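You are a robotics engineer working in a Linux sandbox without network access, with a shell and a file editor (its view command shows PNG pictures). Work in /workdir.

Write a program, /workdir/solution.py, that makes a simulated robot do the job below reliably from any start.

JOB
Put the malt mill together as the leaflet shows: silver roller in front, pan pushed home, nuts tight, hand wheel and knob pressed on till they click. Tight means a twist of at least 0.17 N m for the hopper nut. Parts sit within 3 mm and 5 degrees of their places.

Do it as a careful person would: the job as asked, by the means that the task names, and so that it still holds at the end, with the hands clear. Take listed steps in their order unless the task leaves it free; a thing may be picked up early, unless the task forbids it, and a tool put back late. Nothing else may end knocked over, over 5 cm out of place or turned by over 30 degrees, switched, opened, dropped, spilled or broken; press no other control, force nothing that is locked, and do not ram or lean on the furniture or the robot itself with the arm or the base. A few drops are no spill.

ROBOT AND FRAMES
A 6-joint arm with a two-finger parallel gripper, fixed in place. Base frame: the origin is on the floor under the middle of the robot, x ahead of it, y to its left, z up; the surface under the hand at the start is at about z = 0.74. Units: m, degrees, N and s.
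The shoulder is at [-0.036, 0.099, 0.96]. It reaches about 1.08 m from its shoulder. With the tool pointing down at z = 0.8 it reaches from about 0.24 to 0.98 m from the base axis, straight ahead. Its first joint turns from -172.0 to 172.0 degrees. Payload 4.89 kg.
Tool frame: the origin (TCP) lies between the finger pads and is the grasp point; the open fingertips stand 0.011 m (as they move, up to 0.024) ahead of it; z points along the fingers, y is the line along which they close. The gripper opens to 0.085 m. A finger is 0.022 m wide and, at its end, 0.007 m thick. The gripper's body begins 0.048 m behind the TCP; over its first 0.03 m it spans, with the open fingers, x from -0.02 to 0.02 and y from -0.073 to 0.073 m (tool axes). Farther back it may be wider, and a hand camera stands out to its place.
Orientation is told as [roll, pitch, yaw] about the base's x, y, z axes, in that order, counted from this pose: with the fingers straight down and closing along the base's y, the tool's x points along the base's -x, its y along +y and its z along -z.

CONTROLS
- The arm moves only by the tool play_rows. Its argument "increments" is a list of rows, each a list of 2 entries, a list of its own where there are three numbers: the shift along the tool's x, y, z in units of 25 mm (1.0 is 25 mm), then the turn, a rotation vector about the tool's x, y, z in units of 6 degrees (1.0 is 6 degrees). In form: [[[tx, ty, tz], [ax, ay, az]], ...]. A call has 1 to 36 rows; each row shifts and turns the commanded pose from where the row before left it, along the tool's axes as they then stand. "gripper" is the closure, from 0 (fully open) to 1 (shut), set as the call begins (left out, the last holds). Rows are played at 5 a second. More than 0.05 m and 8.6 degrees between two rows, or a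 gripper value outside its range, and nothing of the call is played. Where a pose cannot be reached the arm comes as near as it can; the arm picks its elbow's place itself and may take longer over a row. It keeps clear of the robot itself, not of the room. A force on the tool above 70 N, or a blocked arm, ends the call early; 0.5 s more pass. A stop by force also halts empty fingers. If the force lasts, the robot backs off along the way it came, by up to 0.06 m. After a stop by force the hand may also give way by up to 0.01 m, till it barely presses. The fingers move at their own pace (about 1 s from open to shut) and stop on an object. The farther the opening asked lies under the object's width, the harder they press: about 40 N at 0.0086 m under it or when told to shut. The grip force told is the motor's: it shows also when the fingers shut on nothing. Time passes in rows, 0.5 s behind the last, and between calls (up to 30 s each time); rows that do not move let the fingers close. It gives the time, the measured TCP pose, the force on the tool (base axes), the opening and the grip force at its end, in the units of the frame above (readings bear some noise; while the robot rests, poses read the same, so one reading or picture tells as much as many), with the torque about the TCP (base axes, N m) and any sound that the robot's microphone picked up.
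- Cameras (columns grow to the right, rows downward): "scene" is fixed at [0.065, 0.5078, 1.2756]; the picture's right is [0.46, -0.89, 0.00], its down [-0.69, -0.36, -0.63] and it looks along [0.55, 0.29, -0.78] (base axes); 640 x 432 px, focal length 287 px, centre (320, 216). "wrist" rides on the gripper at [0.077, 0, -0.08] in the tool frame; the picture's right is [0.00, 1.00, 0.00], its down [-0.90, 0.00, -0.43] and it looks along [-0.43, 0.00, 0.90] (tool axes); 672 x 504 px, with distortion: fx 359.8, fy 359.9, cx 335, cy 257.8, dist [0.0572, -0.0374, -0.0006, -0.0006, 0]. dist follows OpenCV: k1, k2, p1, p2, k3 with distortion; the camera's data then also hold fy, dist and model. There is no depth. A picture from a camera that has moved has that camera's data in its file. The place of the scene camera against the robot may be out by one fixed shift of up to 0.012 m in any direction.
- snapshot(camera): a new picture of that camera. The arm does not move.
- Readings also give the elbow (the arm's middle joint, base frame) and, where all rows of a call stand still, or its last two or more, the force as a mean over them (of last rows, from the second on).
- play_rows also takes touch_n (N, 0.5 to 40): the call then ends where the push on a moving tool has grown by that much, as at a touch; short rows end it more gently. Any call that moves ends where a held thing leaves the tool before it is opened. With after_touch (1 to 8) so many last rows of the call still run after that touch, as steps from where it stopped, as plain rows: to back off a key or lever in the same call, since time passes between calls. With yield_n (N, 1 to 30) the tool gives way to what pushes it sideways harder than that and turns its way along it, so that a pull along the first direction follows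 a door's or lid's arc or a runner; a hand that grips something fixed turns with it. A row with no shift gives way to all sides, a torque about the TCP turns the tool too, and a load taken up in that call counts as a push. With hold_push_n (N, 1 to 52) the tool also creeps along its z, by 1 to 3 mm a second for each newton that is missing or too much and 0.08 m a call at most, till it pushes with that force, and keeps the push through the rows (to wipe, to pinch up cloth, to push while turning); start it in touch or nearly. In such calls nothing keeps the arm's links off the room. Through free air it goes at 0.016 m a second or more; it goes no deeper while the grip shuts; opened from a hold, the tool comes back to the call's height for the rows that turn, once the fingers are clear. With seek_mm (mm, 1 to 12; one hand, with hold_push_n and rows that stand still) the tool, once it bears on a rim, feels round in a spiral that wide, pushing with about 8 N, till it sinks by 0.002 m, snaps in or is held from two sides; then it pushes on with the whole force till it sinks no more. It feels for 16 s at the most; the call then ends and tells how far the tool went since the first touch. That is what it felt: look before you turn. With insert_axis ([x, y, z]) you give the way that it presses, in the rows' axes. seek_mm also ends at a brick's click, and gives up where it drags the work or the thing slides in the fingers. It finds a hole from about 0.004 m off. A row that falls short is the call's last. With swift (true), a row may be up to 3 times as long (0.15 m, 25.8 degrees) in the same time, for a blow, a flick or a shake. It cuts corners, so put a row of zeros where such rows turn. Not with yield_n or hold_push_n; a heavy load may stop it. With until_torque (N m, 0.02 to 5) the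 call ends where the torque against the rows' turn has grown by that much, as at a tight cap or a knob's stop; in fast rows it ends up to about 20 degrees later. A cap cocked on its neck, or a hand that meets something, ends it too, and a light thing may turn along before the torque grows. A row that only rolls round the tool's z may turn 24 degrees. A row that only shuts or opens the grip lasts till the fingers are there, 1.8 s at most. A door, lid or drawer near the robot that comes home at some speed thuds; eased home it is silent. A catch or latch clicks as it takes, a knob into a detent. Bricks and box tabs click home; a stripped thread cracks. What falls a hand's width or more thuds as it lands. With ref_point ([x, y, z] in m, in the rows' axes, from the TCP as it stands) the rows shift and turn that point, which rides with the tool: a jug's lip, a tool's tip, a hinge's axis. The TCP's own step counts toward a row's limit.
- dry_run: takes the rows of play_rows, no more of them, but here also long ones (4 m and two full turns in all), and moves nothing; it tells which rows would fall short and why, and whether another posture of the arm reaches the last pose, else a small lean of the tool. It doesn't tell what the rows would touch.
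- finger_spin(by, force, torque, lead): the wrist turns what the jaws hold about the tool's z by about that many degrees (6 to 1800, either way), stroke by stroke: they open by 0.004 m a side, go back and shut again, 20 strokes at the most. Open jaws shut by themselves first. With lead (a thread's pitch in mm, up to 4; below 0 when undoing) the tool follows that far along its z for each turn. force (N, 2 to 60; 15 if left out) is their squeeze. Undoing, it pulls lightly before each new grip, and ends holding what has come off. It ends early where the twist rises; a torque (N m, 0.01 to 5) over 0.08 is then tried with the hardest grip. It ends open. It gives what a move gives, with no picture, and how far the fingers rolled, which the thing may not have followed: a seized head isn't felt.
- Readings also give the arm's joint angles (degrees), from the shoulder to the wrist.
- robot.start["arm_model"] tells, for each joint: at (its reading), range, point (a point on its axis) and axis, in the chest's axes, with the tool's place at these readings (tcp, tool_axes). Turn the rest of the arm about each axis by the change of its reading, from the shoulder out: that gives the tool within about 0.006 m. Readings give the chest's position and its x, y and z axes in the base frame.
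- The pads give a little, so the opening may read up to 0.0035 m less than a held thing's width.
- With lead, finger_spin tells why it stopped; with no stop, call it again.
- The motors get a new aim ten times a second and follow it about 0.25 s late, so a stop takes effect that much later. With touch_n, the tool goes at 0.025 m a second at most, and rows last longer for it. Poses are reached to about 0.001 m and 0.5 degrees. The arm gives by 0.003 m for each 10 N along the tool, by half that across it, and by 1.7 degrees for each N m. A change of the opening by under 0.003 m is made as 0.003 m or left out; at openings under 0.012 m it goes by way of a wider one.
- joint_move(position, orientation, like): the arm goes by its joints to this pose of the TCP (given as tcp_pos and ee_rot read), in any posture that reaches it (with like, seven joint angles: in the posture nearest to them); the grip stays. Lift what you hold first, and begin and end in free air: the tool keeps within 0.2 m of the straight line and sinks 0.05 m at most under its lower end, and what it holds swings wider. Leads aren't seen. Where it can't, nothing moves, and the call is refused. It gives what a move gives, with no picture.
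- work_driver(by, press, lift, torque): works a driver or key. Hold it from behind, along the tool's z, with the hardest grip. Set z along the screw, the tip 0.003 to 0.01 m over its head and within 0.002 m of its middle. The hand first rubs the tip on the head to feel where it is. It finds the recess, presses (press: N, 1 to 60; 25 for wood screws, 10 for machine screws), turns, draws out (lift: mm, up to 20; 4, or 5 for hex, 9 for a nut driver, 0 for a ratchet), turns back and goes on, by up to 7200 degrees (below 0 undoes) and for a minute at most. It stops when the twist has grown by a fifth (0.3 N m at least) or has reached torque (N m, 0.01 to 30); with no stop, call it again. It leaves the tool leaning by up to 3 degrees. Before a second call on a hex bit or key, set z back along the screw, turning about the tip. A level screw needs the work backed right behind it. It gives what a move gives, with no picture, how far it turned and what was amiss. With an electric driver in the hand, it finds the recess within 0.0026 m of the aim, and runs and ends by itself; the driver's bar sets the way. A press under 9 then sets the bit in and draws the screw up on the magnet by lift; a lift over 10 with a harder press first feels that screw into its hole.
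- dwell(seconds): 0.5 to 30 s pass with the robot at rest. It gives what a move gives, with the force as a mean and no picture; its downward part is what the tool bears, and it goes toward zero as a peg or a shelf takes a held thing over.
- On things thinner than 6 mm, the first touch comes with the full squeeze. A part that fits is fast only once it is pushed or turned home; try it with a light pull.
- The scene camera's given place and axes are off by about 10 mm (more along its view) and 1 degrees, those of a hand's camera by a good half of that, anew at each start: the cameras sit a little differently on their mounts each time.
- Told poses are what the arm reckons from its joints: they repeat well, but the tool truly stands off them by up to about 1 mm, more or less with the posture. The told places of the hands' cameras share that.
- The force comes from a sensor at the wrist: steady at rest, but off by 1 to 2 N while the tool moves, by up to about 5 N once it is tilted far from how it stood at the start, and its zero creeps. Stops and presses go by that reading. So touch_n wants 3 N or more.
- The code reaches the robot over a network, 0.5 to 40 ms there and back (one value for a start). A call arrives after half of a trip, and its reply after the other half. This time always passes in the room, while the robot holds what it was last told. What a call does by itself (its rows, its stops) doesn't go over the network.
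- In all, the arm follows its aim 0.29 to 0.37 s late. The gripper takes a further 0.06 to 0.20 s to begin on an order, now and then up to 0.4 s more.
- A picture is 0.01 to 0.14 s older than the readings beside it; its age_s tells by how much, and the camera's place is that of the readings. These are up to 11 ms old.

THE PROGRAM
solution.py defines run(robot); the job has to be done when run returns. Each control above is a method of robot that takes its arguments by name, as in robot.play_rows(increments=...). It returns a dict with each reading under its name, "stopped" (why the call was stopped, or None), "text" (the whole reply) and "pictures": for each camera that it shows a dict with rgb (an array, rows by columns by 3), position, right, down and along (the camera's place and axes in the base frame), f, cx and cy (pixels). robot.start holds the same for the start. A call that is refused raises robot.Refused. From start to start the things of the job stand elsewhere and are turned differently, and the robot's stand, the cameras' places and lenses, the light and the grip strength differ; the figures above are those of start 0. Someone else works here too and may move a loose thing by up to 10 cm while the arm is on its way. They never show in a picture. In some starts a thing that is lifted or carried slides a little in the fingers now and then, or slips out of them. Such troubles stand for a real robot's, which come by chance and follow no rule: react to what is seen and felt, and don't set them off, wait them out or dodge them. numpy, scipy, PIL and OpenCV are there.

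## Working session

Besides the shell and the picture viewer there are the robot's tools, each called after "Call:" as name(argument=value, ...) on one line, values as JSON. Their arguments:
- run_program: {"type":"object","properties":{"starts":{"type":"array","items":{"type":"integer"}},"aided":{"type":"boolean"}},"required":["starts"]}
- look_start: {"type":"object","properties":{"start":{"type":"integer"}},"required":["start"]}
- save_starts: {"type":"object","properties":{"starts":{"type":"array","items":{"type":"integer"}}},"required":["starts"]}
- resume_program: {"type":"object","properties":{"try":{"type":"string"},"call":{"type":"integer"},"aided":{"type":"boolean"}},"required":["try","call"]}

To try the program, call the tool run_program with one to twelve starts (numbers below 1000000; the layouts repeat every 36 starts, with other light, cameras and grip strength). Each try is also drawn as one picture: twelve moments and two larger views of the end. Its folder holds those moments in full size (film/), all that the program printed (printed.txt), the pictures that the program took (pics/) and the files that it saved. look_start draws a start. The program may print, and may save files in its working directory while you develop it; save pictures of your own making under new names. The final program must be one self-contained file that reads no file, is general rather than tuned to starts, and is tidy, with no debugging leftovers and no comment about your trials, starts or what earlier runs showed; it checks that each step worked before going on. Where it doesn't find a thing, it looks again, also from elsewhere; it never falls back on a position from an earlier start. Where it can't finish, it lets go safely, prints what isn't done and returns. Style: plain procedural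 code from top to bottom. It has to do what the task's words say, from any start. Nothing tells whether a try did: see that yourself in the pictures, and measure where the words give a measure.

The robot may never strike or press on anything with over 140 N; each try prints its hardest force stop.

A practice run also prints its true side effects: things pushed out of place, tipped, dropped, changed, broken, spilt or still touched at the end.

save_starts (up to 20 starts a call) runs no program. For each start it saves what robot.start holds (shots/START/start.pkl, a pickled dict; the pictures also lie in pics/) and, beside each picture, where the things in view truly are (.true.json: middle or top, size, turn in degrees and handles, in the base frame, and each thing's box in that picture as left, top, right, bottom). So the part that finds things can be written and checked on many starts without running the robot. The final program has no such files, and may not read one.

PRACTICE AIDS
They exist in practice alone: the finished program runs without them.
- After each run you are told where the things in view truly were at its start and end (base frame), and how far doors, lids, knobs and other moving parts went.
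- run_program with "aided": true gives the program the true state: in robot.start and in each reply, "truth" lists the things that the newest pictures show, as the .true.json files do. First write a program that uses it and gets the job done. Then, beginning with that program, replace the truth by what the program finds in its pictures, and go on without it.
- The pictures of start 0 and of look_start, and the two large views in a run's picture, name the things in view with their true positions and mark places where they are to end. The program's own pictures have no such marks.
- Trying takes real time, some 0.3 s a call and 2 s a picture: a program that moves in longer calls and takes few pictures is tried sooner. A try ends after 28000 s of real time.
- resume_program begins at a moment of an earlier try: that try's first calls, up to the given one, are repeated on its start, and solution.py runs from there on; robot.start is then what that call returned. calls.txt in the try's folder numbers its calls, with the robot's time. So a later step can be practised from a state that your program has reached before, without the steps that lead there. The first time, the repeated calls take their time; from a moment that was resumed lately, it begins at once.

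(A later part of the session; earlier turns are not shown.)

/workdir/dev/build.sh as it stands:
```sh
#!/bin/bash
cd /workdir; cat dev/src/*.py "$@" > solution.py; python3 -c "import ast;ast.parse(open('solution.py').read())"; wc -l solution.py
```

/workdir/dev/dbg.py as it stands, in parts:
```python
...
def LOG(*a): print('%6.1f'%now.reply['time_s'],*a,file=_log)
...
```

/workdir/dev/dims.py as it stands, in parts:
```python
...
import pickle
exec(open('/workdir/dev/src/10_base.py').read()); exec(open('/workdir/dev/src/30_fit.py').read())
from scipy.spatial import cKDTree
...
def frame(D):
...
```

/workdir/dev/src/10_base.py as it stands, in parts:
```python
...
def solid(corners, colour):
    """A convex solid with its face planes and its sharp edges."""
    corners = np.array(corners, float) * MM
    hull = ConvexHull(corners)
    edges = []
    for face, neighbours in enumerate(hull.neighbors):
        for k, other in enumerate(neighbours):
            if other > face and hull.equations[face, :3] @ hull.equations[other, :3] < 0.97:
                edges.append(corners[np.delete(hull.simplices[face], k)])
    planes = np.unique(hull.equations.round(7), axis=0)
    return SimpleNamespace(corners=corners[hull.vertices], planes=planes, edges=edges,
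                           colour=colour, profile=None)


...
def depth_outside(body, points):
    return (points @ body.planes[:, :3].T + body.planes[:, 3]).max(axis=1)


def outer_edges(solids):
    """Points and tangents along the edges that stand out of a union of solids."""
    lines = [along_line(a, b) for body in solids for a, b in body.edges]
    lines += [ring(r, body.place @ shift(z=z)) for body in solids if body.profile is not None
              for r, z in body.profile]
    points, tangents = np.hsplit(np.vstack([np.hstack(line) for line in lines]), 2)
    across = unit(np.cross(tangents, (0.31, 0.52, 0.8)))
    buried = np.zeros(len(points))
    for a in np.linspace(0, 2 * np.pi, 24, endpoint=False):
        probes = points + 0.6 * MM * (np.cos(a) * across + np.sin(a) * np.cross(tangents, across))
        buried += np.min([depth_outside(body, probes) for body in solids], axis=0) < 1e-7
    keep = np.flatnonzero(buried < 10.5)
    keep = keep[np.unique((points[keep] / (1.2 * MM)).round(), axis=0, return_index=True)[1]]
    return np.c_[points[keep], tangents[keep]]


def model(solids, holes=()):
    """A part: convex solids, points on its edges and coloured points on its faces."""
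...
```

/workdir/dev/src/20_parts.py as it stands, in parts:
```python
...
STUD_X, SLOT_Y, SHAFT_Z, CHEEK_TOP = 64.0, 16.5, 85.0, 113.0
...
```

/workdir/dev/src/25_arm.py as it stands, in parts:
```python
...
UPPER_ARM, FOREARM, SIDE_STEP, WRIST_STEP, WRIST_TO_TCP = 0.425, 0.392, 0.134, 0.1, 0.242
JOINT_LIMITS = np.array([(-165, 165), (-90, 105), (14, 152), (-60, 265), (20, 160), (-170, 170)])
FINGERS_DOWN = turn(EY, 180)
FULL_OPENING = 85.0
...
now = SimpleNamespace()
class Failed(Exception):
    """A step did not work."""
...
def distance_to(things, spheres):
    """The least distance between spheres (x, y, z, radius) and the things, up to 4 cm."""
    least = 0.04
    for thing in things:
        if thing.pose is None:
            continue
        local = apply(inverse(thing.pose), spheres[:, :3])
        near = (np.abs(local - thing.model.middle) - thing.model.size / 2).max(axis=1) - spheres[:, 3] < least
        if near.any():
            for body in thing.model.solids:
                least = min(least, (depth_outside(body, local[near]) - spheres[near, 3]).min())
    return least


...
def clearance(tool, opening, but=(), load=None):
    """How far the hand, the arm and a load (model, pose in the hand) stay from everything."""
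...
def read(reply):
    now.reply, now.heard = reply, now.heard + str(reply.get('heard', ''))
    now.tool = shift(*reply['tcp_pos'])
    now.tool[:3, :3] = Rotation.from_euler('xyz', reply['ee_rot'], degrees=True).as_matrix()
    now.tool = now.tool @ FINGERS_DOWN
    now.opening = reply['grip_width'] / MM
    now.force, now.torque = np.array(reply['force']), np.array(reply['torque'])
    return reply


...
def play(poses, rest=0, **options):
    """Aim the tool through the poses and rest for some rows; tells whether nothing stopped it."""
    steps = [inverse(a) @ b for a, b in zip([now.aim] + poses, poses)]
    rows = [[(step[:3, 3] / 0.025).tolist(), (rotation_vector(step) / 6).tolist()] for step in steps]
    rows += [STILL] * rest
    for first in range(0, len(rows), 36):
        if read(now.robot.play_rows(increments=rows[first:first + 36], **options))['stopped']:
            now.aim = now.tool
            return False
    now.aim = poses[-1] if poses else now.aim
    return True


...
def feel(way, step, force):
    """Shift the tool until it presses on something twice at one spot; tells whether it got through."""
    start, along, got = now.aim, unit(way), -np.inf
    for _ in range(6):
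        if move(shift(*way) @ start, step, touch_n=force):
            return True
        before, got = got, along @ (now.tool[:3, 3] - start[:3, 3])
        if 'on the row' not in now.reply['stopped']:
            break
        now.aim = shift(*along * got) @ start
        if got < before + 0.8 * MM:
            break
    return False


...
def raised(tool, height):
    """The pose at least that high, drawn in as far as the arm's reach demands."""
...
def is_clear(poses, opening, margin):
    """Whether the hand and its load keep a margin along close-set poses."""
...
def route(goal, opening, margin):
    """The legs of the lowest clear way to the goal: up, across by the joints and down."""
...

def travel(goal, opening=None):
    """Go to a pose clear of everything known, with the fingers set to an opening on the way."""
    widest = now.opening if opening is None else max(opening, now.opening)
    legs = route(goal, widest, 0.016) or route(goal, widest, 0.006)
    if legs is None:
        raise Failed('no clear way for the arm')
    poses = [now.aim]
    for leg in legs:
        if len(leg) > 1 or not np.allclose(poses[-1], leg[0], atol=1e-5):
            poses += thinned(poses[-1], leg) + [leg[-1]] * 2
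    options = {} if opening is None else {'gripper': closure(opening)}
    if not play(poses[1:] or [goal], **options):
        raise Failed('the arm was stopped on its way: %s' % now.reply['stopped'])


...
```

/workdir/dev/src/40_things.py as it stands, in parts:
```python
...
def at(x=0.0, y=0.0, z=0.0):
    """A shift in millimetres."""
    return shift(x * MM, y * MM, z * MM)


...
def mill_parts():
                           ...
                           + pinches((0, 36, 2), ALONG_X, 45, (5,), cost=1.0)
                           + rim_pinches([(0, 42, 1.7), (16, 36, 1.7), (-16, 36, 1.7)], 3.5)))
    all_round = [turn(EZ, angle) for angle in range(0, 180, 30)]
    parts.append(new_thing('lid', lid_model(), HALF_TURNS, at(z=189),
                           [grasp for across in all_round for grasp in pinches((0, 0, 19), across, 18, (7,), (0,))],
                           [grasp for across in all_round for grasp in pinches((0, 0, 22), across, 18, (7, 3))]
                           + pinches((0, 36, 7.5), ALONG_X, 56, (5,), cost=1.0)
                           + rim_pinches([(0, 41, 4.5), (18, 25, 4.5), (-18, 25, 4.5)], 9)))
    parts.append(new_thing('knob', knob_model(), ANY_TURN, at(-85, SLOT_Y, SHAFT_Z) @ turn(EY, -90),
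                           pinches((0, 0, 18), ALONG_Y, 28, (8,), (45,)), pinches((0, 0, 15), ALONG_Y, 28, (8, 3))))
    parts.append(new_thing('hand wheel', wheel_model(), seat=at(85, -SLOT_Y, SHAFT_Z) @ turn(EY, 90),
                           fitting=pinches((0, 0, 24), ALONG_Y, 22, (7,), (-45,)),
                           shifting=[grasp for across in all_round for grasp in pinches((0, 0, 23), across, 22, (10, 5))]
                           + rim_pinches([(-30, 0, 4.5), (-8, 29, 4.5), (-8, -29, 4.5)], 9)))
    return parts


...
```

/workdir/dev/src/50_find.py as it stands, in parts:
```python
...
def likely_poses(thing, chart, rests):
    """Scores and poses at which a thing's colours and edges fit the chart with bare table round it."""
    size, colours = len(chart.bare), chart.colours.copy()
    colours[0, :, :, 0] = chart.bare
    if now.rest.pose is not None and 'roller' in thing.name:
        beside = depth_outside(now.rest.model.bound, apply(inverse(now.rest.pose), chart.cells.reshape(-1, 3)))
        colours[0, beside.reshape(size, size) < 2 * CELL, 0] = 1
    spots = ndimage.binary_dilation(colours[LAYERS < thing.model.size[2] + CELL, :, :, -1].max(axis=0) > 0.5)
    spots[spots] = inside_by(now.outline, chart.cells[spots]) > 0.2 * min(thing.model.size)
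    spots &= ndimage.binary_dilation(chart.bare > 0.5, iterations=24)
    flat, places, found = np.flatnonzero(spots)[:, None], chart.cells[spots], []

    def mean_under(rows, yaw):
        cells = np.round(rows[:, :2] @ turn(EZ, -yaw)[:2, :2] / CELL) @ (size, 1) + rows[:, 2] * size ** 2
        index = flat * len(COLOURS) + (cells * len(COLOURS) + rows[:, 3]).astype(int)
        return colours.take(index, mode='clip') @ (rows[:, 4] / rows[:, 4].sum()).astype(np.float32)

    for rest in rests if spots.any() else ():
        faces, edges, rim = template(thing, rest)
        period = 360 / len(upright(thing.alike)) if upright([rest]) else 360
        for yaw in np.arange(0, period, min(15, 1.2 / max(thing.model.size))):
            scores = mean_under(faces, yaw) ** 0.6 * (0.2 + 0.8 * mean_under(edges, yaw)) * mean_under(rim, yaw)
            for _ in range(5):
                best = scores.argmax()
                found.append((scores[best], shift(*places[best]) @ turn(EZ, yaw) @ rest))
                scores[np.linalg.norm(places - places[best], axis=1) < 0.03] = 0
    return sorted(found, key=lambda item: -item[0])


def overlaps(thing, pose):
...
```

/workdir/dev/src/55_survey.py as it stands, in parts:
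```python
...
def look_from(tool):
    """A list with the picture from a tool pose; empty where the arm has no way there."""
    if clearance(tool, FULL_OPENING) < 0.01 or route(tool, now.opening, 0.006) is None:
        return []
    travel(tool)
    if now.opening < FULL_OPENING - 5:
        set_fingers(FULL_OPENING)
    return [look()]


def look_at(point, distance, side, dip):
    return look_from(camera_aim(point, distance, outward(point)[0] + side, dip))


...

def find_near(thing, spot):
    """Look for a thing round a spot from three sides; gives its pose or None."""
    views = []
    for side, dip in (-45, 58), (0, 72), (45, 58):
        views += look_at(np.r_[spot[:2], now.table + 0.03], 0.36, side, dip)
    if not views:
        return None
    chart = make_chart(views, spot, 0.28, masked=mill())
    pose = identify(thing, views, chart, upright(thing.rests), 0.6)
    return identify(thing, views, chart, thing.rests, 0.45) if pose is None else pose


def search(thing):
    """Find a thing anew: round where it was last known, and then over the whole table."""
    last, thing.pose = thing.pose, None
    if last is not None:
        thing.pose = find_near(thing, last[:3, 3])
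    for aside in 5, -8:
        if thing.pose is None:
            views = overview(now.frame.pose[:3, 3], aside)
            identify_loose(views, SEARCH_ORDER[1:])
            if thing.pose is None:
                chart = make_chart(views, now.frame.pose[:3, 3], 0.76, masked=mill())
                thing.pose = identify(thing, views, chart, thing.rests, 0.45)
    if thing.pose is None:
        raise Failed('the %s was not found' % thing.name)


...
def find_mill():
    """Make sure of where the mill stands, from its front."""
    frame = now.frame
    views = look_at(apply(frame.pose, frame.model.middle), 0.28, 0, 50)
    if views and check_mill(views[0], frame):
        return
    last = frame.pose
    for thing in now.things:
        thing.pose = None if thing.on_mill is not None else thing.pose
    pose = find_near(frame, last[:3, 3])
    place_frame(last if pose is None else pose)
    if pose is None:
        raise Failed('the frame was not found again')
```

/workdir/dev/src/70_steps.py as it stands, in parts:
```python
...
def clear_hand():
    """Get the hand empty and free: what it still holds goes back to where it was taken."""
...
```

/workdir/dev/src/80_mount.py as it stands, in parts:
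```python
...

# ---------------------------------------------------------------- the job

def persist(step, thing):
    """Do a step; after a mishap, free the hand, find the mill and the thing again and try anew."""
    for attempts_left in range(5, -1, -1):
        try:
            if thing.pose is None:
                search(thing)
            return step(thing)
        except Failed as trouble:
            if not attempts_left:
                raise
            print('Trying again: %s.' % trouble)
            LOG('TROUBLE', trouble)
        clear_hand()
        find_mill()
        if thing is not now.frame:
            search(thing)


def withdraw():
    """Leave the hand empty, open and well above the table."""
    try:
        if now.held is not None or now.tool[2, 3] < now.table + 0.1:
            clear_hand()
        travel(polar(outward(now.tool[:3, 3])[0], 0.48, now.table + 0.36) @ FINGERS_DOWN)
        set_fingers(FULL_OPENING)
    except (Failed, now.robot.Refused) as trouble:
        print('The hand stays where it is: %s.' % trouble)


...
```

View /workdir/dev/v.png

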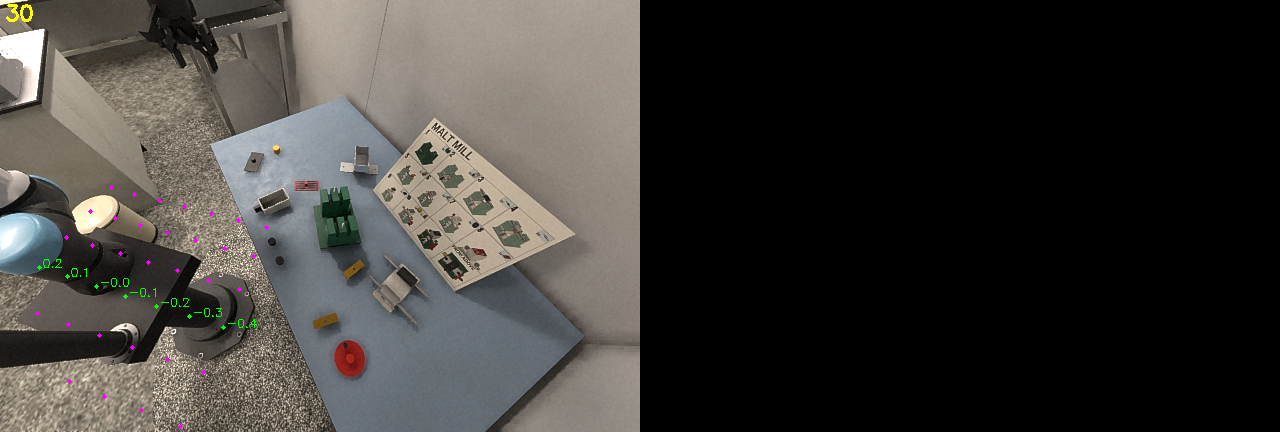

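```bash
cd /workdir && python3 - <<'E'
def sub(p,a,b):
    p='dev/src/'+p; s=open(p).read(); assert a in s,(p,a); open(p,'w').write(s.replace(a,b))
sub('10_base.py','''    return SimpleNamespace(corners=corners[hull.vertices], planes=planes, edges=edges,
                           colour=colour, profile=None)''','''    return SimpleNamespace(corners=corners[hull.vertices], planes=planes, edges=edges,
                           low=corners.min(0), high=corners.max(0), colour=colour, profile=None)''')
sub('10_base.py','''def outer_edges(''','''def distance_outside(body, points):
    """A close lower bound of the distance from a solid; negative inside it."""
    depth = depth_outside(body, points)
    from_box = np.linalg.norm(points - np.clip(points, body.low, body.high), axis=1)
    return np.where(depth > 0, np.maximum(depth, from_box), depth)


def outer_edges(''')
sub('25_arm.py','''        near = (np.abs(local - thing.model.middle) - thing.model.size / 2).max(axis=1) - spheres[:, 3] < least
''','''        near = distance_outside(thing.model.bound, local) - spheres[:, 3] < least
''')
sub('25_arm.py','(depth_outside(body, local[near]) - spheres','(distance_outside(body, local[near]) - spheres')
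sub('25_arm.py','''JOINT_LIMITS = np.array([(-165, 165),''','''# The first joint's range keeps the arm off the mast on its stand.
JOINT_LIMITS = np.array([(-104, 118),''')
sub('25_arm.py','''    now.reply, now.heard = reply, now.heard + str(reply.get('heard', ''))
''','''    now.reply, now.heard = reply, now.heard + str(reply.get('heard', ''))
    now.stop = reply.get('stopped') or next((key for key in reply if key.startswith('out of reach')), '')
''')
sub('25_arm.py','''    now.force, now.torque = np.array(reply['force']), np.array(reply['torque'])
    return reply
''','''    now.force, now.torque = np.array(reply['force']), np.array(reply['torque'])
''')
sub('25_arm.py','''        if read(now.robot.play_rows(increments=rows[first:first + 36], **options))['stopped']:
''','''        read(now.robot.play_rows(increments=rows[first:first + 36], **options))
        if now.stop:
''')
sub('25_arm.py',"not in now.reply['stopped']:","not in now.stop:")
sub('25_arm.py',"% now.reply['stopped'])","% now.stop)")
sub('25_arm.py','''    legs = route(goal, widest, 0.016) or route(goal, widest, 0.006)
    if legs is None:
        raise Failed('no clear way for the arm')
''','''    for _ in range(5):
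        legs = route(goal, widest, 0.016) or route(goal, widest, 0.006)
        if legs is not None or not edge_upwards():
            break
    if legs is None:
        raise Failed('no clear way for the arm')
''')
sub('25_arm.py','''def travel(''','''def edge_upwards():
    """Where the hand is hemmed in, feel a little way up; tells whether it moved."""
    higher = raised(now.aim, now.aim[2, 3] + 0.035)
    if higher is None or is_clear([now.aim], now.opening, 0.01):
        return False
    return feel(higher[:3, 3] - now.aim[:3, 3], 0.004, 8)


def travel(''')
sub('55_survey.py','''    if clearance(tool, FULL_OPENING) < 0.01 or route(tool, now.opening, 0.006) is None:
        return []
    travel(tool)
''','''    if clearance(tool, FULL_OPENING) < 0.01:
        return []
    try:
        travel(tool)
    except Failed:
        return []
''')
sub('55_survey.py','''def find_near(thing, spot):
    """Look for a thing round a spot from three sides; gives its pose or None."""
    views = []
    for side, dip in (-45, 58), (0, 72), (45, 58):
        views += look_at(np.r_[spot[:2], now.table + 0.03], 0.36, side, dip)
    if not views:
''','''def views_round(spot):
    return [view for side, dip in ((-45, 58), (0, 72), (45, 58))
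            for view in look_at(np.r_[spot[:2], now.table + 0.03], 0.36, side, dip)]


def find_near(thing, spot, views):
    """A thing's pose on the table round a spot, or None."""
    if not views:
''')
sub('55_survey.py','find_near(thing, last[:3, 3])','find_near(thing, last[:3, 3], views_round(last[:3, 3]))')
sub('55_survey.py','''    last = frame.pose
''','''    last, views = frame.pose, views_round(frame.pose[:3, 3])
''')
sub('55_survey.py','find_near(frame, last[:3, 3])','find_near(frame, last[:3, 3], views)')
sub('40_things.py','at(-85, SLOT_Y','at(-84.5, SLOT_Y')
sub('40_things.py','at(85, -SLOT_Y','at(84.5, -SLOT_Y')
p='dev/src/80_mount.py'; s=open(p).read()
a=s.index('def persist'); b=s.index('def withdraw')
s=s[:a]+'''def persist(step, thing):
    """Do a step; after a mishap, free the hand, find the mill and the thing again and try anew."""
    for attempt in range(ATTEMPTS):
        try:
            if attempt:
                clear_hand()
                find_mill()
            if thing.pose is None or (attempt and thing is not now.frame):
                search(thing)
            return step(thing)
        except Failed as trouble:
            print('Attempt %d with the %s: %s.' % (attempt + 1, thing.name, trouble))
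            LOG('TROUBLE', trouble)
    raise Failed('no attempt with the %s worked' % thing.name)


'''+s[b:]
s=s.replace('''# ---------------------------------------------------------------- the job

''','''# ---------------------------------------------------------------- the job

ATTEMPTS = 7


''')
open(p,'w').write(s)
E
cat > dev/sum.sh <<'E'
#!/bin/bash
# sum.sh RUN : short summary of each try
for r in /workdir/runs/$1*; do echo "== $(basename $r) $(grep END $r/log.txt | cut -c1-40)"
grep -E 'TROUBLE|plan_shift|> seek|out of reach|crack|thud' $r/log.txt | sed 's/, / /g' | cut -c1-${W:-130}
awk '/seated/{n=split($0,a,/[][]/); split(a[2],v,/, /); d=sqrt(v[1]^2+v[2]^2+v[3]^2); if(d>2.0||a[3]+0<0.6) print}' $r/log.txt | sed 's/, / /g'
done
E
chmod +x dev/sum.sh
dev/build.sh dev/dbg.py
```

```text
1850 solution.py
```

Call:
run_program(starts=[0,1,2,3,4,5,6,7,8,9,19,30])

```text
start 0: the program ran to its end; ended at 1129 s after 587 calls; force stops 0; side effects: none; picture: runs/029_start0/film.png
truly, at the start (base frame, m): mill frame middle [0.434, 0.632, 0.808], turned 132.0 degrees; grist pan middle [0.172, 0.571, 0.761], turned -66.0 degrees; drive roller middle [0.59, 0.418, 0.762], turned -161.0 degrees; idle roller middle [0.661, 0.466, 0.762], turned -161.0 degrees; bearing keeper middle [0.409, 0.417, 0.755], turned -35.0 degrees; bearing keeper middle [0.45, 0.372, 0.755], turned 142.0 degrees; malt hopper middle [0.312, 0.882, 0.777], turned -107.0 degrees; finger guard middle [0.085, 0.678, 0.751], turned 65.0 degrees; hopper lid middle [0.029, 0.952, 0.753], turned -166.0 degrees; hopper nut middle [0.244, 0.493, 0.752], turned 148.0 degrees; hopper nut middle [0.314, 0.597, 0.752], turned -80.0 degrees; hand wheel middle [0.494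, 0.232, 0.76], turned 112.0 degrees; roller knob middle [0.167, 0.801, 0.753], turned -26.0 degrees; roller rest middle [0.626, 0.442, 0.745], turned -71.0 degrees
truly, at the end (base frame, m): mill frame middle [0.454, 0.572, 0.808], turned -35.0 degrees; grist pan middle [0.446, 0.559, 0.773], turned -35.0 degrees; drive roller middle [0.454, 0.553, 0.825], turned 55.0 degrees; idle roller middle [0.455, 0.591, 0.825], turned -125.0 degrees; bearing keeper middle [0.508, 0.536, 0.846], turned -35.0 degrees; bearing keeper middle [0.402, 0.608, 0.846], turned 145.0 degrees; malt hopper middle [0.455, 0.573, 0.898], turned 145.0 degrees; hopper lid middle [0.455, 0.573, 0.942], turned 146.0 degrees; hopper nut middle [0.402, 0.609, 0.877], turned 23.0 degrees; hopper nut middle [0.507, 0.536, 0.877], turned -21.0 degrees; hand wheel middle [0.531, 0.499, 0.825], turned 56.0 degrees; roller knob middle [0.384, 0.641, 0.825], turned -125.0 degrees; roller rest middle [0.626, 0.442, 0.745], turned -71.0 degrees
Attempt 1 with the lid: the arm was stopped on its way: stopped in row 18: the held thing left the tool; the commanded pose is now the measured one.
Attempt 1 with the hand wheel: the arm was stopped on its way: stopped in row 14: the held thing left the tool; the commanded pose is now the measured one.
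The mill is assembled.

start 1: the program ran to its end; ended at 963 s after 524 calls; force stops 0; side effects: none; picture: runs/029_start1/film.png
truly, at the start (base frame, m): mill frame middle [0.508, 0.567, 0.808], turned 134.0 degrees; grist pan middle [0.257, 0.656, 0.761], turned -42.0 degrees; drive roller middle [0.615, 0.36, 0.762], turned -146.0 degrees; idle roller middle [0.67, 0.425, 0.762], turned -146.0 degrees; bearing keeper middle [0.378, 0.482, 0.755], turned -26.0 degrees; bearing keeper middle [0.642, 0.208, 0.755], turned 123.0 degrees; malt hopper middle [0.533, 0.814, 0.777], turned -169.0 degrees; finger guard middle [0.15, 0.715, 0.751], turned 98.0 degrees; hopper lid middle [0.102, 0.886, 0.753], turned 139.0 degrees; hopper nut middle [0.392, 0.616, 0.752], turned 149.0 degrees; hopper nut middle [0.44, 0.441, 0.752], turned -70.0 degrees; hand wheel middle [0.546, 0.281, 0.76], turned -146.0 degrees; roller knob middle [0.316, 0.786, 0.753], turned -116.0 degrees
truly, at the end (base frame, m): mill frame middle [0.529, 0.566, 0.808], turned -39.0 degrees; grist pan middle [0.52, 0.554, 0.773], turned -39.0 degrees; drive roller middle [0.527, 0.546, 0.825], turned 51.0 degrees; idle roller middle [0.531, 0.585, 0.825], turned -129.0 degrees; bearing keeper middle [0.48, 0.606, 0.846], turned -39.0 degrees; bearing keeper middle [0.579, 0.526, 0.846], turned 141.0 degrees; malt hopper middle [0.53, 0.567, 0.898], turned 141.0 degrees; hopper lid middle [0.53, 0.566, 0.942], turned 142.0 degrees; hopper nut middle [0.479, 0.606, 0.877], turned 45.0 degrees; hopper nut middle [0.579, 0.526, 0.877], turned 1.0 degrees; hand wheel middle [0.6, 0.488, 0.825], turned -129.0 degrees; roller knob middle [0.464, 0.64, 0.825],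 turned 51.0 degrees; roller rest middle [0.643, 0.393, 0.745], turned -56.0 degrees
The mill is assembled.

start 2: the program ran to its end; ended at 1116 s after 600 calls; force stops 0; side effects: none; picture: runs/029_start2/film.png
truly, at the start (base frame, m): mill frame middle [0.494, 0.644, 0.808], turned 33.0 degrees; grist pan middle [0.262, 0.676, 0.761], turned -164.0 degrees; drive roller middle [0.663, 0.386, 0.762], turned -108.0 degrees; idle roller middle [0.667, 0.471, 0.762], turned -108.0 degrees; bearing keeper middle [0.457, 0.303, 0.755], turned 131.0 degrees; bearing keeper middle [0.522, 0.472, 0.755], turned -2.0 degrees; malt hopper middle [0.365, 0.878, 0.777], turned -154.0 degrees; finger guard middle [0.053, 0.741, 0.751], turned 170.0 degrees; hopper lid middle [0.088, 0.957, 0.753], turned -53.0 degrees; hopper nut middle [0.285, 0.543, 0.752], turned 163.0 degrees; hopper nut middle [0.397, 0.454, 0.752], turned 73.0 degrees; hand wheel middle [0.559, 0.302, 0.76], turned 133.0 degrees; roller knob middle [0.102, 0.814, 0.753], turned 73.0 degrees
truly, at the end (base frame, m): mill frame middle [0.43, 0.606, 0.808], turned -32.0 degrees; grist pan middle [0.422, 0.593, 0.773], turned -32.0 degrees; drive roller middle [0.43, 0.587, 0.825], turned 58.0 degrees; idle roller middle [0.43, 0.626, 0.825], turned -122.0 degrees; bearing keeper middle [0.484, 0.573, 0.846], turned 148.0 degrees; bearing keeper middle [0.375, 0.64, 0.846], turned -32.0 degrees; malt hopper middle [0.429, 0.607, 0.898], turned 148.0 degrees; hopper lid middle [0.429, 0.608, 0.942], turned -32.0 degrees; hopper nut middle [0.484, 0.573, 0.877], turned -127.0 degrees; hopper nut middle [0.375, 0.64, 0.877], turned -33.0 degrees; hand wheel middle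 [0.509, 0.537, 0.825], turned 100.0 degrees; roller knob middle [0.356, 0.671, 0.825], turned 58.0 degrees
Attempt 1 with the lid: the lid is not between the fingers.
The mill is assembled.

start 3: the program ran to its end; ended at 977 s after 546 calls; force stops 0; side effects: none; picture: runs/029_start3/film.png
truly, at the start (base frame, m): mill frame middle [0.47, 0.543, 0.808], turned -98.0 degrees; grist pan middle [0.218, 0.564, 0.761], turned 153.0 degrees; drive roller middle [0.596, 0.328, 0.762], turned -160.0 degrees; idle roller middle [0.666, 0.377, 0.762], turned -160.0 degrees; bearing keeper middle [0.395, 0.372, 0.755], turned 49.0 degrees; bearing keeper middle [0.325, 0.348, 0.755], turned 57.0 degrees; malt hopper middle [0.3, 0.782, 0.777], turned -149.0 degrees; finger guard middle [0.091, 0.623, 0.751], turned 44.0 degrees; hopper lid middle [0.111, 0.737, 0.753], turned -65.0 degrees; hopper nut middle [0.263, 0.499, 0.752], turned 159.0 degrees; hopper nut middle [0.296, 0.45, 0.752], turned 154.0 degrees; hand wheel middle [0.45, 0.27, 0.76], turned 166.0 degrees; roller knob middle [0.196, 0.883, 0.753], turned -122.0 degrees; roller rest middle [0.631, 0.353, 0.745], turned -70.0 degrees
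truly, at the end (base frame, m): mill frame middle [0.471, 0.543, 0.808], turned -37.0 degrees; grist pan middle [0.462, 0.531, 0.773], turned -37.0 degrees; drive roller middle [0.469, 0.523, 0.825], turned 53.0 degrees; idle roller middle [0.472, 0.562, 0.825], turned -127.0 degrees; bearing keeper middle [0.522, 0.505, 0.846], turned 143.0 degrees; bearing keeper middle [0.419, 0.582, 0.846], turned 143.0 degrees; malt hopper middle [0.471, 0.542, 0.898], turned 143.0 degrees; hopper lid middle [0.472, 0.543, 0.942], turned -36.0 degrees; hopper nut middle [0.42, 0.581, 0.877], turned 30.0 degrees; hopper nut middle [0.522, 0.505, 0.877], turned -145.0 degrees; hand wheel middle [0.545, 0.467, 0.825], turned 54.0 degrees; roller knob middle [0.403, 0.614, 0.825], turned -127.0 degrees; roller rest middle [0.631, 0.353, 0.745], turned -70.0 degrees
Attempt 1 with the lid: the arm was stopped on its way: stopped in row 11: the held thing left the tool; the commanded pose is now the measured one.
Attempt 2 with the lid: the arm was stopped on its way: stopped in row 3: the held thing left the tool; the commanded pose is now the measured one.
The mill is assembled.

start 4: the program ran to its end; ended at 1003 s after 562 calls; force stops 0; side effects: none; picture: runs/029_start4/film.png
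truly, at the start (base frame, m): mill frame middle [0.458, 0.715, 0.808], turned -131.0 degrees; grist pan middle [0.252, 0.676, 0.761], turned -53.0 degrees; drive roller middle [0.519, 0.44, 0.762], turned -163.0 degrees; idle roller middle [0.59, 0.486, 0.762], turned -163.0 degrees; bearing keeper middle [0.374, 0.544, 0.755], turned 139.0 degrees; bearing keeper middle [0.448, 0.356, 0.755], turned 88.0 degrees; malt hopper middle [0.339, 0.881, 0.777], turned 147.0 degrees; finger guard middle [0.125, 0.691, 0.751], turned -32.0 degrees; hopper lid middle [0.061, 0.789, 0.753], turned -57.0 degrees; hopper nut middle [0.331, 0.611, 0.752], turned -31.0 degrees; hopper nut middle [0.353, 0.39, 0.752], turned -108.0 degrees; hand wheel middle [0.558, 0.253, 0.76], turned 126.0 degrees; roller knob middle [0.198, 0.758, 0.753], turned 157.0 degrees; roller rest middle [0.555, 0.463, 0.745], turned -73.0 degrees
truly, at the end (base frame, m): mill frame middle [0.459, 0.655, 0.808], turned -46.0 degrees; grist pan middle [0.447, 0.646, 0.773], turned -46.0 degrees; drive roller middle [0.454, 0.636, 0.825], turned -136.0 degrees; idle roller middle [0.463, 0.674, 0.825], turned -136.0 degrees; bearing keeper middle [0.415, 0.702, 0.846], turned 134.0 degrees; bearing keeper middle [0.503, 0.609, 0.846], turned 133.0 degrees; malt hopper middle [0.459, 0.656, 0.898], turned 134.0 degrees; hopper lid middle [0.459, 0.656, 0.942], turned -46.0 degrees; hopper nut middle [0.414, 0.702, 0.877], turned -164.0 degrees; hopper nut middle [0.503, 0.609, 0.877], turned -39.0 degrees; hand wheel middle [0.518, 0.569, 0.825], turned -138.0 degrees; roller knob middle [0.403, 0.737, 0.825], turned -136.0 degrees; roller rest middle [0.538, 0.459, 0.745], turned -71.0 degrees
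Attempt 1 with the silver roller: the arm was stopped on its way: stopped in row 4: the held thing left the tool; the commanded pose is now the measured one.
The mill is assembled.

start 5: the program ran to its end; ended at 1010 s after 532 calls; force stops 0; side effects: none; picture: runs/029_start5/film.png
truly, at the start (base frame, m): mill frame middle [0.391, 0.636, 0.808], turned 37.0 degrees; grist pan middle [0.241, 0.73, 0.761], turned -168.0 degrees; drive roller middle [0.551, 0.43, 0.762], turned -146.0 degrees; idle roller middle [0.606, 0.494, 0.762], turned -146.0 degrees; bearing keeper middle [0.464, 0.387, 0.755], turned 140.0 degrees; bearing keeper middle [0.398, 0.338, 0.755], turned 59.0 degrees; malt hopper middle [0.366, 0.829, 0.777], turned 46.0 degrees; finger guard middle [0.2, 0.849, 0.751], turned -40.0 degrees; hopper lid middle [0.024, 0.846, 0.753], turned 165.0 degrees; hopper nut middle [0.316, 0.512, 0.752], turned 111.0 degrees; hopper nut middle [0.404, 0.434, 0.752], turned -44.0 degrees; hand wheel middle [0.524, 0.303, 0.76], turned 61.0 degrees; roller knob middle [0.307, 0.929, 0.753], turned -102.0 degrees
truly, at the end (base frame, m): mill frame middle [0.391, 0.616, 0.808], turned -29.0 degrees; grist pan middle [0.383, 0.603, 0.773], turned -29.0 degrees; drive roller middle [0.392, 0.596, 0.825], turned 61.0 degrees; idle roller middle [0.389, 0.636, 0.825], turned -119.0 degrees; bearing keeper middle [0.446, 0.586, 0.846], turned 152.0 degrees; bearing keeper middle [0.335, 0.647, 0.846], turned 151.0 degrees; malt hopper middle [0.39, 0.616, 0.898], turned -29.0 degrees; hopper lid middle [0.39, 0.617, 0.942], turned 152.0 degrees; hopper nut middle [0.335, 0.647, 0.877], turned -1.0 degrees; hopper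 nut middle [0.447, 0.585, 0.877], turned 38.0 degrees; hand wheel middle [0.474, 0.552, 0.825], turned 62.0 degrees; roller knob middle [0.314, 0.678, 0.825], turned 61.0 degrees; roller rest middle [0.578, 0.462, 0.745], turned -56.0 degrees
Attempt 1 with the keeper: the keeper is not between the fingers.
The mill is assembled.

start 6: the program ran to its end; ended at 973 s after 539 calls; force stops 0; side effects: none; picture: runs/029_start6/film.png
truly, at the start (base frame, m): mill frame middle [0.376, 0.587, 0.808], turned 82.0 degrees; grist pan middle [0.155, 0.535, 0.761], turned -55.0 degrees; drive roller middle [0.556, 0.303, 0.762], turned -135.0 degrees; idle roller middle [0.597, 0.377, 0.762], turned -135.0 degrees; bearing keeper middle [0.489, 0.474, 0.755], turned -38.0 degrees; bearing keeper middle [0.371, 0.35, 0.755], turned -36.0 degrees; malt hopper middle [0.229, 0.765, 0.777], turned 175.0 degrees; finger guard middle [0.096, 0.63, 0.751], turned -33.0 degrees; hopper lid middle [-0.059, 0.781, 0.753], turned -156.0 degrees; hopper nut middle [0.212, 0.409, 0.752], turned 101.0 degrees; hopper nut middle [0.288, 0.472, 0.752], turned 159.0 degrees; hand wheel middle [0.49, 0.224, 0.76], turned 87.0 degrees; roller knob middle [0.109, 0.883, 0.753], turned 100.0 degrees
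truly, at the end (base frame, m): mill frame middle [0.377, 0.588, 0.808], turned -28.0 degrees; grist pan middle [0.37, 0.574, 0.773], turned -28.0 degrees; drive roller middle [0.378, 0.568, 0.825], turned 62.0 degrees; idle roller middle [0.375, 0.607, 0.825], turned -118.0 degrees; bearing keeper middle [0.433, 0.558, 0.846], turned -28.0 degrees; bearing keeper middle [0.32, 0.618, 0.846], turned -28.0 degrees; malt hopper middle [0.376, 0.588, 0.898], turned 152.0 degrees; hopper lid middle [0.376, 0.587, 0.942], turned 152.0 degrees; hopper nut middle [0.32, 0.618, 0.877], turned 7.0 degrees; hopper nut middle [0.433, 0.558, 0.877], turned -132.0 degrees; hand wheel middle [0.461, 0.524, 0.825], turned 63.0 degrees; roller knob middle [0.299, 0.648, 0.825], turned -118.0 degrees; roller rest middle [0.577, 0.34, 0.745], turned -44.0 degrees
Attempt 1 with the silver roller: the silver roller is not where it was.
Attempt 1 with the nut: the nut is not between the fingers.
The mill is assembled.

start 7: the program ran to its end; ended at 1019 s after 544 calls; force stops 0; side effects: none; picture: runs/029_start7/film.png
truly, at the start (base frame, m): mill frame middle [0.437, 0.584, 0.808], turned 120.0 degrees; grist pan middle [0.189, 0.523, 0.761], turned -17.0 degrees; drive roller middle [0.599, 0.333, 0.762], turned -134.0 degrees; idle roller middle [0.639, 0.408, 0.762], turned -134.0 degrees; bearing keeper middle [0.379, 0.264, 0.755], turned -110.0 degrees; bearing keeper middle [0.282, 0.495, 0.755], turned -37.0 degrees; malt hopper middle [0.35, 0.85, 0.777], turned 17.0 degrees; finger guard middle [0.244, 0.717, 0.751], turned 48.0 degrees; hopper lid middle [0.137, 0.793, 0.753], turned -71.0 degrees; hopper nut middle [0.235, 0.423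, 0.752], turned 134.0 degrees; hopper nut middle [0.274, 0.394, 0.752], turned 101.0 degrees; hand wheel middle [0.563, 0.172, 0.76], turned 50.0 degrees; roller knob middle [0.081, 0.704, 0.753], turned 143.0 degrees
truly, at the end (base frame, m): mill frame middle [0.437, 0.585, 0.808], turned -33.0 degrees; grist pan middle [0.428, 0.572, 0.773], turned -33.0 degrees; drive roller middle [0.437, 0.565, 0.825], turned 57.0 degrees; idle roller middle [0.437, 0.604, 0.825], turned -123.0 degrees; bearing keeper middle [0.383, 0.619, 0.846], turned -33.0 degrees; bearing keeper middle [0.492, 0.55, 0.846], turned -33.0 degrees; malt hopper middle [0.436, 0.584, 0.898], turned -33.0 degrees; hopper lid middle [0.436, 0.584, 0.942], turned -33.0 degrees; hopper nut middle [0.491, 0.55, 0.877], turned -167.0 degrees; hopper nut middle [0.383, 0.619, 0.877], turned 29.0 degrees; hand wheel middle [0.516, 0.515, 0.825], turned 58.0 degrees; roller knob middle [0.364, 0.651, 0.825], turned 57.0 degrees; roller rest middle [0.619, 0.37, 0.745], turned -44.0 degrees
Attempt 1 with the guard: the guard is not between the fingers.
The mill is assembled.

start 8: the program ran to its end; ended at 1029 s after 540 calls; force stops 0; side effects: none; picture: runs/029_start8/film.png
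truly, at the start (base frame, m): mill frame middle [0.489, 0.54, 0.808], turned 51.0 degrees; grist pan middle [0.244, 0.533, 0.761], turned -50.0 degrees; drive roller middle [0.687, 0.344, 0.762], turned -117.0 degrees; idle roller middle [0.704, 0.427, 0.762], turned -117.0 degrees; bearing keeper middle [0.432, 0.282, 0.755], turned 174.0 degrees; bearing keeper middle [0.482, 0.337, 0.755], turned -147.0 degrees; malt hopper middle [0.413, 0.866, 0.777], turned 81.0 degrees; finger guard middle [0.151, 0.606, 0.751], turned 96.0 degrees; hopper lid middle [0.218, 0.769, 0.753], turned -119.0 degrees; hopper nut middle [0.348, 0.47, 0.752], turned 169.0 degrees; hopper nut middle [0.36, 0.399, 0.752], turned 80.0 degrees; hand wheel middle [0.674, 0.193, 0.76], turned -43.0 degrees; roller knob middle [0.142, 0.891, 0.753], turned -32.0 degrees
truly, at the end (base frame, m): mill frame middle [0.49, 0.539, 0.808], turned -38.0 degrees; grist pan middle [0.481, 0.527, 0.773], turned -38.0 degrees; drive roller middle [0.488, 0.52, 0.825], turned 52.0 degrees; idle roller middle [0.491, 0.559, 0.825], turned -128.0 degrees; bearing keeper middle [0.44, 0.579, 0.846], turned 142.0 degrees; bearing keeper middle [0.541, 0.5, 0.846], turned -38.0 degrees; malt hopper middle [0.49, 0.54, 0.898], turned -38.0 degrees; hopper lid middle [0.491, 0.54, 0.942], turned 142.0 degrees; hopper nut middle [0.54, 0.5, 0.877], turned -129.0 degrees; hopper nut middle [0.439, 0.579, 0.877], turned -21.0 degrees; hand wheel middle [0.562, 0.462, 0.825], turned -128.0 degrees; roller knob middle [0.423, 0.612, 0.825], turned -128.0 degrees; roller rest middle [0.696, 0.386, 0.745], turned -27.0 degrees
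Attempt 1 with the keeper: the keeper slipped out of the fingers.
The mill is assembled.

start 9: the program ran to its end; ended at 1011 s after 547 calls; force stops 0; side effects: none; picture: runs/029_start9/film.png
truly, at the start (base frame, m): mill frame middle [0.39, 0.537, 0.808], turned -86.0 degrees; grist pan middle [0.145, 0.611, 0.761], turned -20.0 degrees; drive roller middle [0.543, 0.355, 0.762], turned -150.0 degrees; idle roller middle [0.602, 0.416, 0.762], turned -150.0 degrees; bearing keeper middle [0.379, 0.326, 0.755], turned 83.0 degrees; bearing keeper middle [0.639, 0.257, 0.755], turned 139.0 degrees; malt hopper middle [0.235, 0.734, 0.777], turned -54.0 degrees; finger guard middle [-0.076, 0.779, 0.751], turned -171.0 degrees; hopper lid middle [0.14, 0.863, 0.753], turned -53.0 degrees; hopper nut middle [0.249, 0.386, 0.752], turned 116.0 degrees; hopper nut middle [0.309, 0.372, 0.752], turned -30.0 degrees; hand wheel middle [0.471, 0.229, 0.76], turned -92.0 degrees; roller knob middle [0.047, 0.728, 0.753], turned 130.0 degrees
truly, at the end (base frame, m): mill frame middle [0.389, 0.536, 0.808], turned -31.0 degrees; grist pan middle [0.382, 0.522, 0.773], turned -31.0 degrees; drive roller middle [0.39, 0.516, 0.825], turned 59.0 degrees; idle roller middle [0.389, 0.555, 0.825], turned -121.0 degrees; bearing keeper middle [0.335, 0.568, 0.846], turned 149.0 degrees; bearing keeper middle [0.443, 0.503, 0.846], turned -31.0 degrees; malt hopper middle [0.39, 0.535, 0.898], turned -31.0 degrees; hopper lid middle [0.39, 0.536, 0.942], turned -31.0 degrees; hopper nut middle [0.334, 0.569, 0.877], turned -1.0 degrees; hopper nut middle [0.444, 0.503, 0.877], turned 49.0 degrees; hand wheel middle [0.47, 0.468,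 0.825], turned 80.0 degrees; roller knob middle [0.315, 0.6, 0.825], turned 59.0 degrees; roller rest middle [0.572, 0.386, 0.745], turned -59.0 degrees
Attempt 1 with the keeper: the arm was stopped on its way: stopped in row 10: the held thing left the tool; the commanded pose is now the measured one.
Attempt 1 with the guard: the guard is not between the fingers.
The mill is assembled.

start 19: the program ran to its end; ended at 1097 s after 571 calls; force stops 0; side effects: none; picture: runs/029_start19/film.png
truly, at the start (base frame, m): mill frame middle [0.529, 0.596, 0.808], turned 158.0 degrees; grist pan middle [0.275, 0.598, 0.761], turned -41.0 degrees; drive roller middle [0.71, 0.454, 0.762], turned -157.0 degrees; idle roller middle [0.776, 0.508, 0.762], turned -157.0 degrees; bearing keeper middle [0.531, 0.406, 0.755], turned 57.0 degrees; bearing keeper middle [0.515, 0.327, 0.755], turned 101.0 degrees; malt hopper middle [0.578, 0.854, 0.777], turned -121.0 degrees; finger guard middle [0.276, 0.944, 0.751], turned 150.0 degrees; hopper lid middle [0.175, 0.785, 0.753], turned -78.0 degrees; hopper nut middle [0.348, 0.571, 0.752], turned -162.0 degrees; hopper nut middle [0.437, 0.484, 0.752], turned 1.0 degrees; hand wheel middle [0.655, 0.292, 0.76], turned -131.0 degrees; roller knob middle [0.408, 0.8, 0.753], turned -55.0 degrees
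truly, at the end (base frame, m): mill frame middle [0.506, 0.576, 0.808], turned -38.0 degrees; grist pan middle [0.496, 0.565, 0.773], turned -38.0 degrees; drive roller middle [0.504, 0.557, 0.825], turned 52.0 degrees; idle roller middle [0.508, 0.595, 0.825], turned -128.0 degrees; bearing keeper middle [0.556, 0.536, 0.846], turned 141.0 degrees; bearing keeper middle [0.456, 0.616, 0.846], turned 142.0 degrees; malt hopper middle [0.506, 0.577, 0.898], turned -38.0 degrees; hopper lid middle [0.506, 0.578, 0.942], turned -38.0 degrees; hopper nut middle [0.556, 0.536, 0.877], turned -96.0 degrees; hopper nut middle [0.456, 0.616, 0.877], turned -110.0 degrees; hand wheel middle [0.578, 0.499, 0.825], turned -129.0 degrees; roller knob middle [0.44, 0.649, 0.825], turned 52.0 degrees
Attempt 1 with the hopper: the hopper is not where it was.
The mill is assembled.

start 30: the program ran to its end; ended at 1155 s after 594 calls; force stops 0; side effects: none; picture: runs/029_start30/film.png
truly, at the start (base frame, m): mill frame middle [0.405, -0.606, 0.808], turned -156.0 degrees; grist pan middle [0.416, -0.362, 0.761], turned -135.0 degrees; drive roller middle [0.208, -0.818, 0.762], turned 147.0 degrees; idle roller middle [0.29, -0.843, 0.762], turned 147.0 degrees; bearing keeper middle [0.101, -0.648, 0.755], turned 34.0 degrees; bearing keeper middle [0.26, -0.694, 0.755], turned -128.0 degrees; malt hopper middle [0.678, -0.636, 0.777], turned 99.0 degrees; finger guard middle [0.538, -0.455, 0.751], turned -164.0 degrees; hopper lid middle [0.592, -0.212, 0.753], turned 95.0 degrees; hopper nut middle [0.281, -0.418, 0.752], turned 62.0 degrees; hopper nut middle [0.227, -0.465, 0.752], turned -73.0 degrees; hand wheel middle [0.035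, -0.731, 0.76], turned 38.0 degrees; roller knob middle [0.676, -0.28, 0.753], turned 12.0 degrees
truly, at the end (base frame, m): mill frame middle [0.405, -0.605, 0.808], turned -155.0 degrees; grist pan middle [0.399, -0.592, 0.773], turned -155.0 degrees; drive roller middle [0.389, -0.595, 0.825], turned -65.0 degrees; idle roller middle [0.421, -0.616, 0.825], turned 115.0 degrees; bearing keeper middle [0.464, -0.579, 0.846], turned -156.0 degrees; bearing keeper middle [0.347, -0.632, 0.846], turned -155.0 degrees; malt hopper middle [0.405, -0.606, 0.898], turned 25.0 degrees; hopper lid middle [0.405, -0.607, 0.942], turned 25.0 degrees; hopper nut middle [0.463, -0.579, 0.877], turned -50.0 degrees; hopper nut middle [0.347, -0.632, 0.877], turned 14.0 degrees; hand wheel middle [0.304, -0.634, 0.825], turned 114.0 degrees; roller knob middle [0.5, -0.58, 0.825], turned -65.0 degrees
Attempt 1 with the keeper: the keeper is not between the fingers.
Attempt 2 with the keeper: the arm was stopped on its way: stopped in row 11: the held thing left the tool; the commanded pose is now the measured one.
Attempt 1 with the lid: the lid slipped out of the fingers.
The mill is assembled.
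```

```bash
cd /workdir; dev/sum.sh 029
```

```text
== 029_start0 1129.0 END cpu 41 #587 mount [3.6, 4.8, 
 285.8 > plan_shift hopper #140 cpu 26
 883.8 > plan_shift lid #450 cpu 31
 944.1 #483 27 {} F [-0.2 -0.9 -0.5] w 7.6 stopped in row 18: the held thing left the tool; the commanded pose is now the measured
 944.1 TROUBLE the arm was stopped on its way: stopped in row 18: the held thing left the tool; the commanded pose is now the meas
1015.2 > plan_shift hand wheel #527 cpu 36
1073.5 TROUBLE the arm was stopped on its way: stopped in row 14: the held thing left the tool; the commanded pose is now the meas
== 029_start1  963.4 END cpu 36 #524 mount [4.0, -3.4,
 293.2 > plan_shift hopper #146 cpu 28
== 029_start19 1096.5 END cpu 48 #571 mount [1.9, 2.8, 
 296.4 > plan_shift hopper #143 cpu 27
 299.9 TROUBLE the hopper is not where it was
 334.9 > plan_shift hopper #167 cpu 38
 890.0 > plan_shift guard #459 cpu 43
== 029_start2 1116.0 END cpu 42 #600 mount [-5.4, 3.3,
 294.5 > plan_shift hopper #152 cpu 26
 886.8 > plan_shift lid #475 cpu 31
 900.2 TROUBLE the lid is not between the fingers
 921.0 > plan_shift lid #490 cpu 34
1028.5 > plan_shift hand wheel #555 cpu 39
== 029_start3  976.9 END cpu 34 #546 mount [-2.2, 3.0,
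 820.6 #455 23 {} F [-0.7 -0.1 -0.6] w 7.4 stopped in row 11: the held thing left the tool; the commanded pose is now the measured
 820.6 TROUBLE the arm was stopped on its way: stopped in row 11: the held thing left the tool; the commanded pose is now the meas
 848.2 TROUBLE the arm was stopped on its way: stopped in row 3: the held thing left the tool; the commanded pose is now the measu
== 029_start30 1155.2 END cpu 44 #594 mount [0.1, -0.3,
 205.9 TROUBLE the keeper is not between the fingers
 234.4 #117 21 {} F [0.1 -0.4 -0.1] w 11.7 stopped in row 11: the held thing left the tool; the commanded pose is now the measured
 234.4 TROUBLE the arm was stopped on its way: stopped in row 11: the held thing left the tool; the commanded pose is now the meas
 250.0 > plan_shift keeper #127 cpu 26
 294.9 > plan_shift keeper #147 cpu 32
 988.4 TROUBLE the lid slipped out of the fingers
1072.1 > plan_shift hand wheel #553 cpu 42
== 029_start4 1002.6 END cpu 38 #562 mount [-5.8, 0.9,
 198.0 TROUBLE the arm was stopped on its way: stopped in row 4: the held thing left the tool; the commanded pose is now the measu
 316.8 > plan_shift hopper #172 cpu 28
 922.8 > plan_shift hand wheel #520 cpu 35
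== 029_start5 1010.4 END cpu 32 #532 mount [-3.0, 5.3,
 234.7 TROUBLE the keeper is not between the fingers
== 029_start6  972.8 END cpu 34 #539 mount [1.6, -1.3,
 179.6 TROUBLE the silver roller is not where it was
 341.7 TROUBLE the nut is not between the fingers
 351.7 #187 10 {} F [0.5 0.4 0.2] w 85.1  {'out of reach approached as far as the arm can': "row 7 (row 7: the arm would meet the 
== 029_start7 1019.0 END cpu 33 #544 mount [-7.4, 2.1,
 856.2 TROUBLE the guard is not between the fingers
== 029_start8 1029.4 END cpu 35 #540 mount [-0.8, -0.6
 225.4 TROUBLE the keeper slipped out of the fingers
 309.4 > plan_shift hopper #159 cpu 27
== 029_start9 1011.1 END cpu 36 #547 mount [-1.8, -1.0
 267.6 #139 20 {} F [0.4 -0.1 -0.1] w 11.5 stopped in row 10: the held thing left the tool; the commanded pose is now the measured
 267.6 TROUBLE the arm was stopped on its way: stopped in row 10: the held thing left the tool; the commanded pose is now the meas
 832.6 TROUBLE the guard is not between the fingers
1002.5 seated hand wheel [-0.6 -0.2 2.7 0.1 -0.1 -0.1] 0.82
1002.5 seated hand wheel [-0.4 -0.0 2.5 0.1 -0.1 -0.0] 0.82
```

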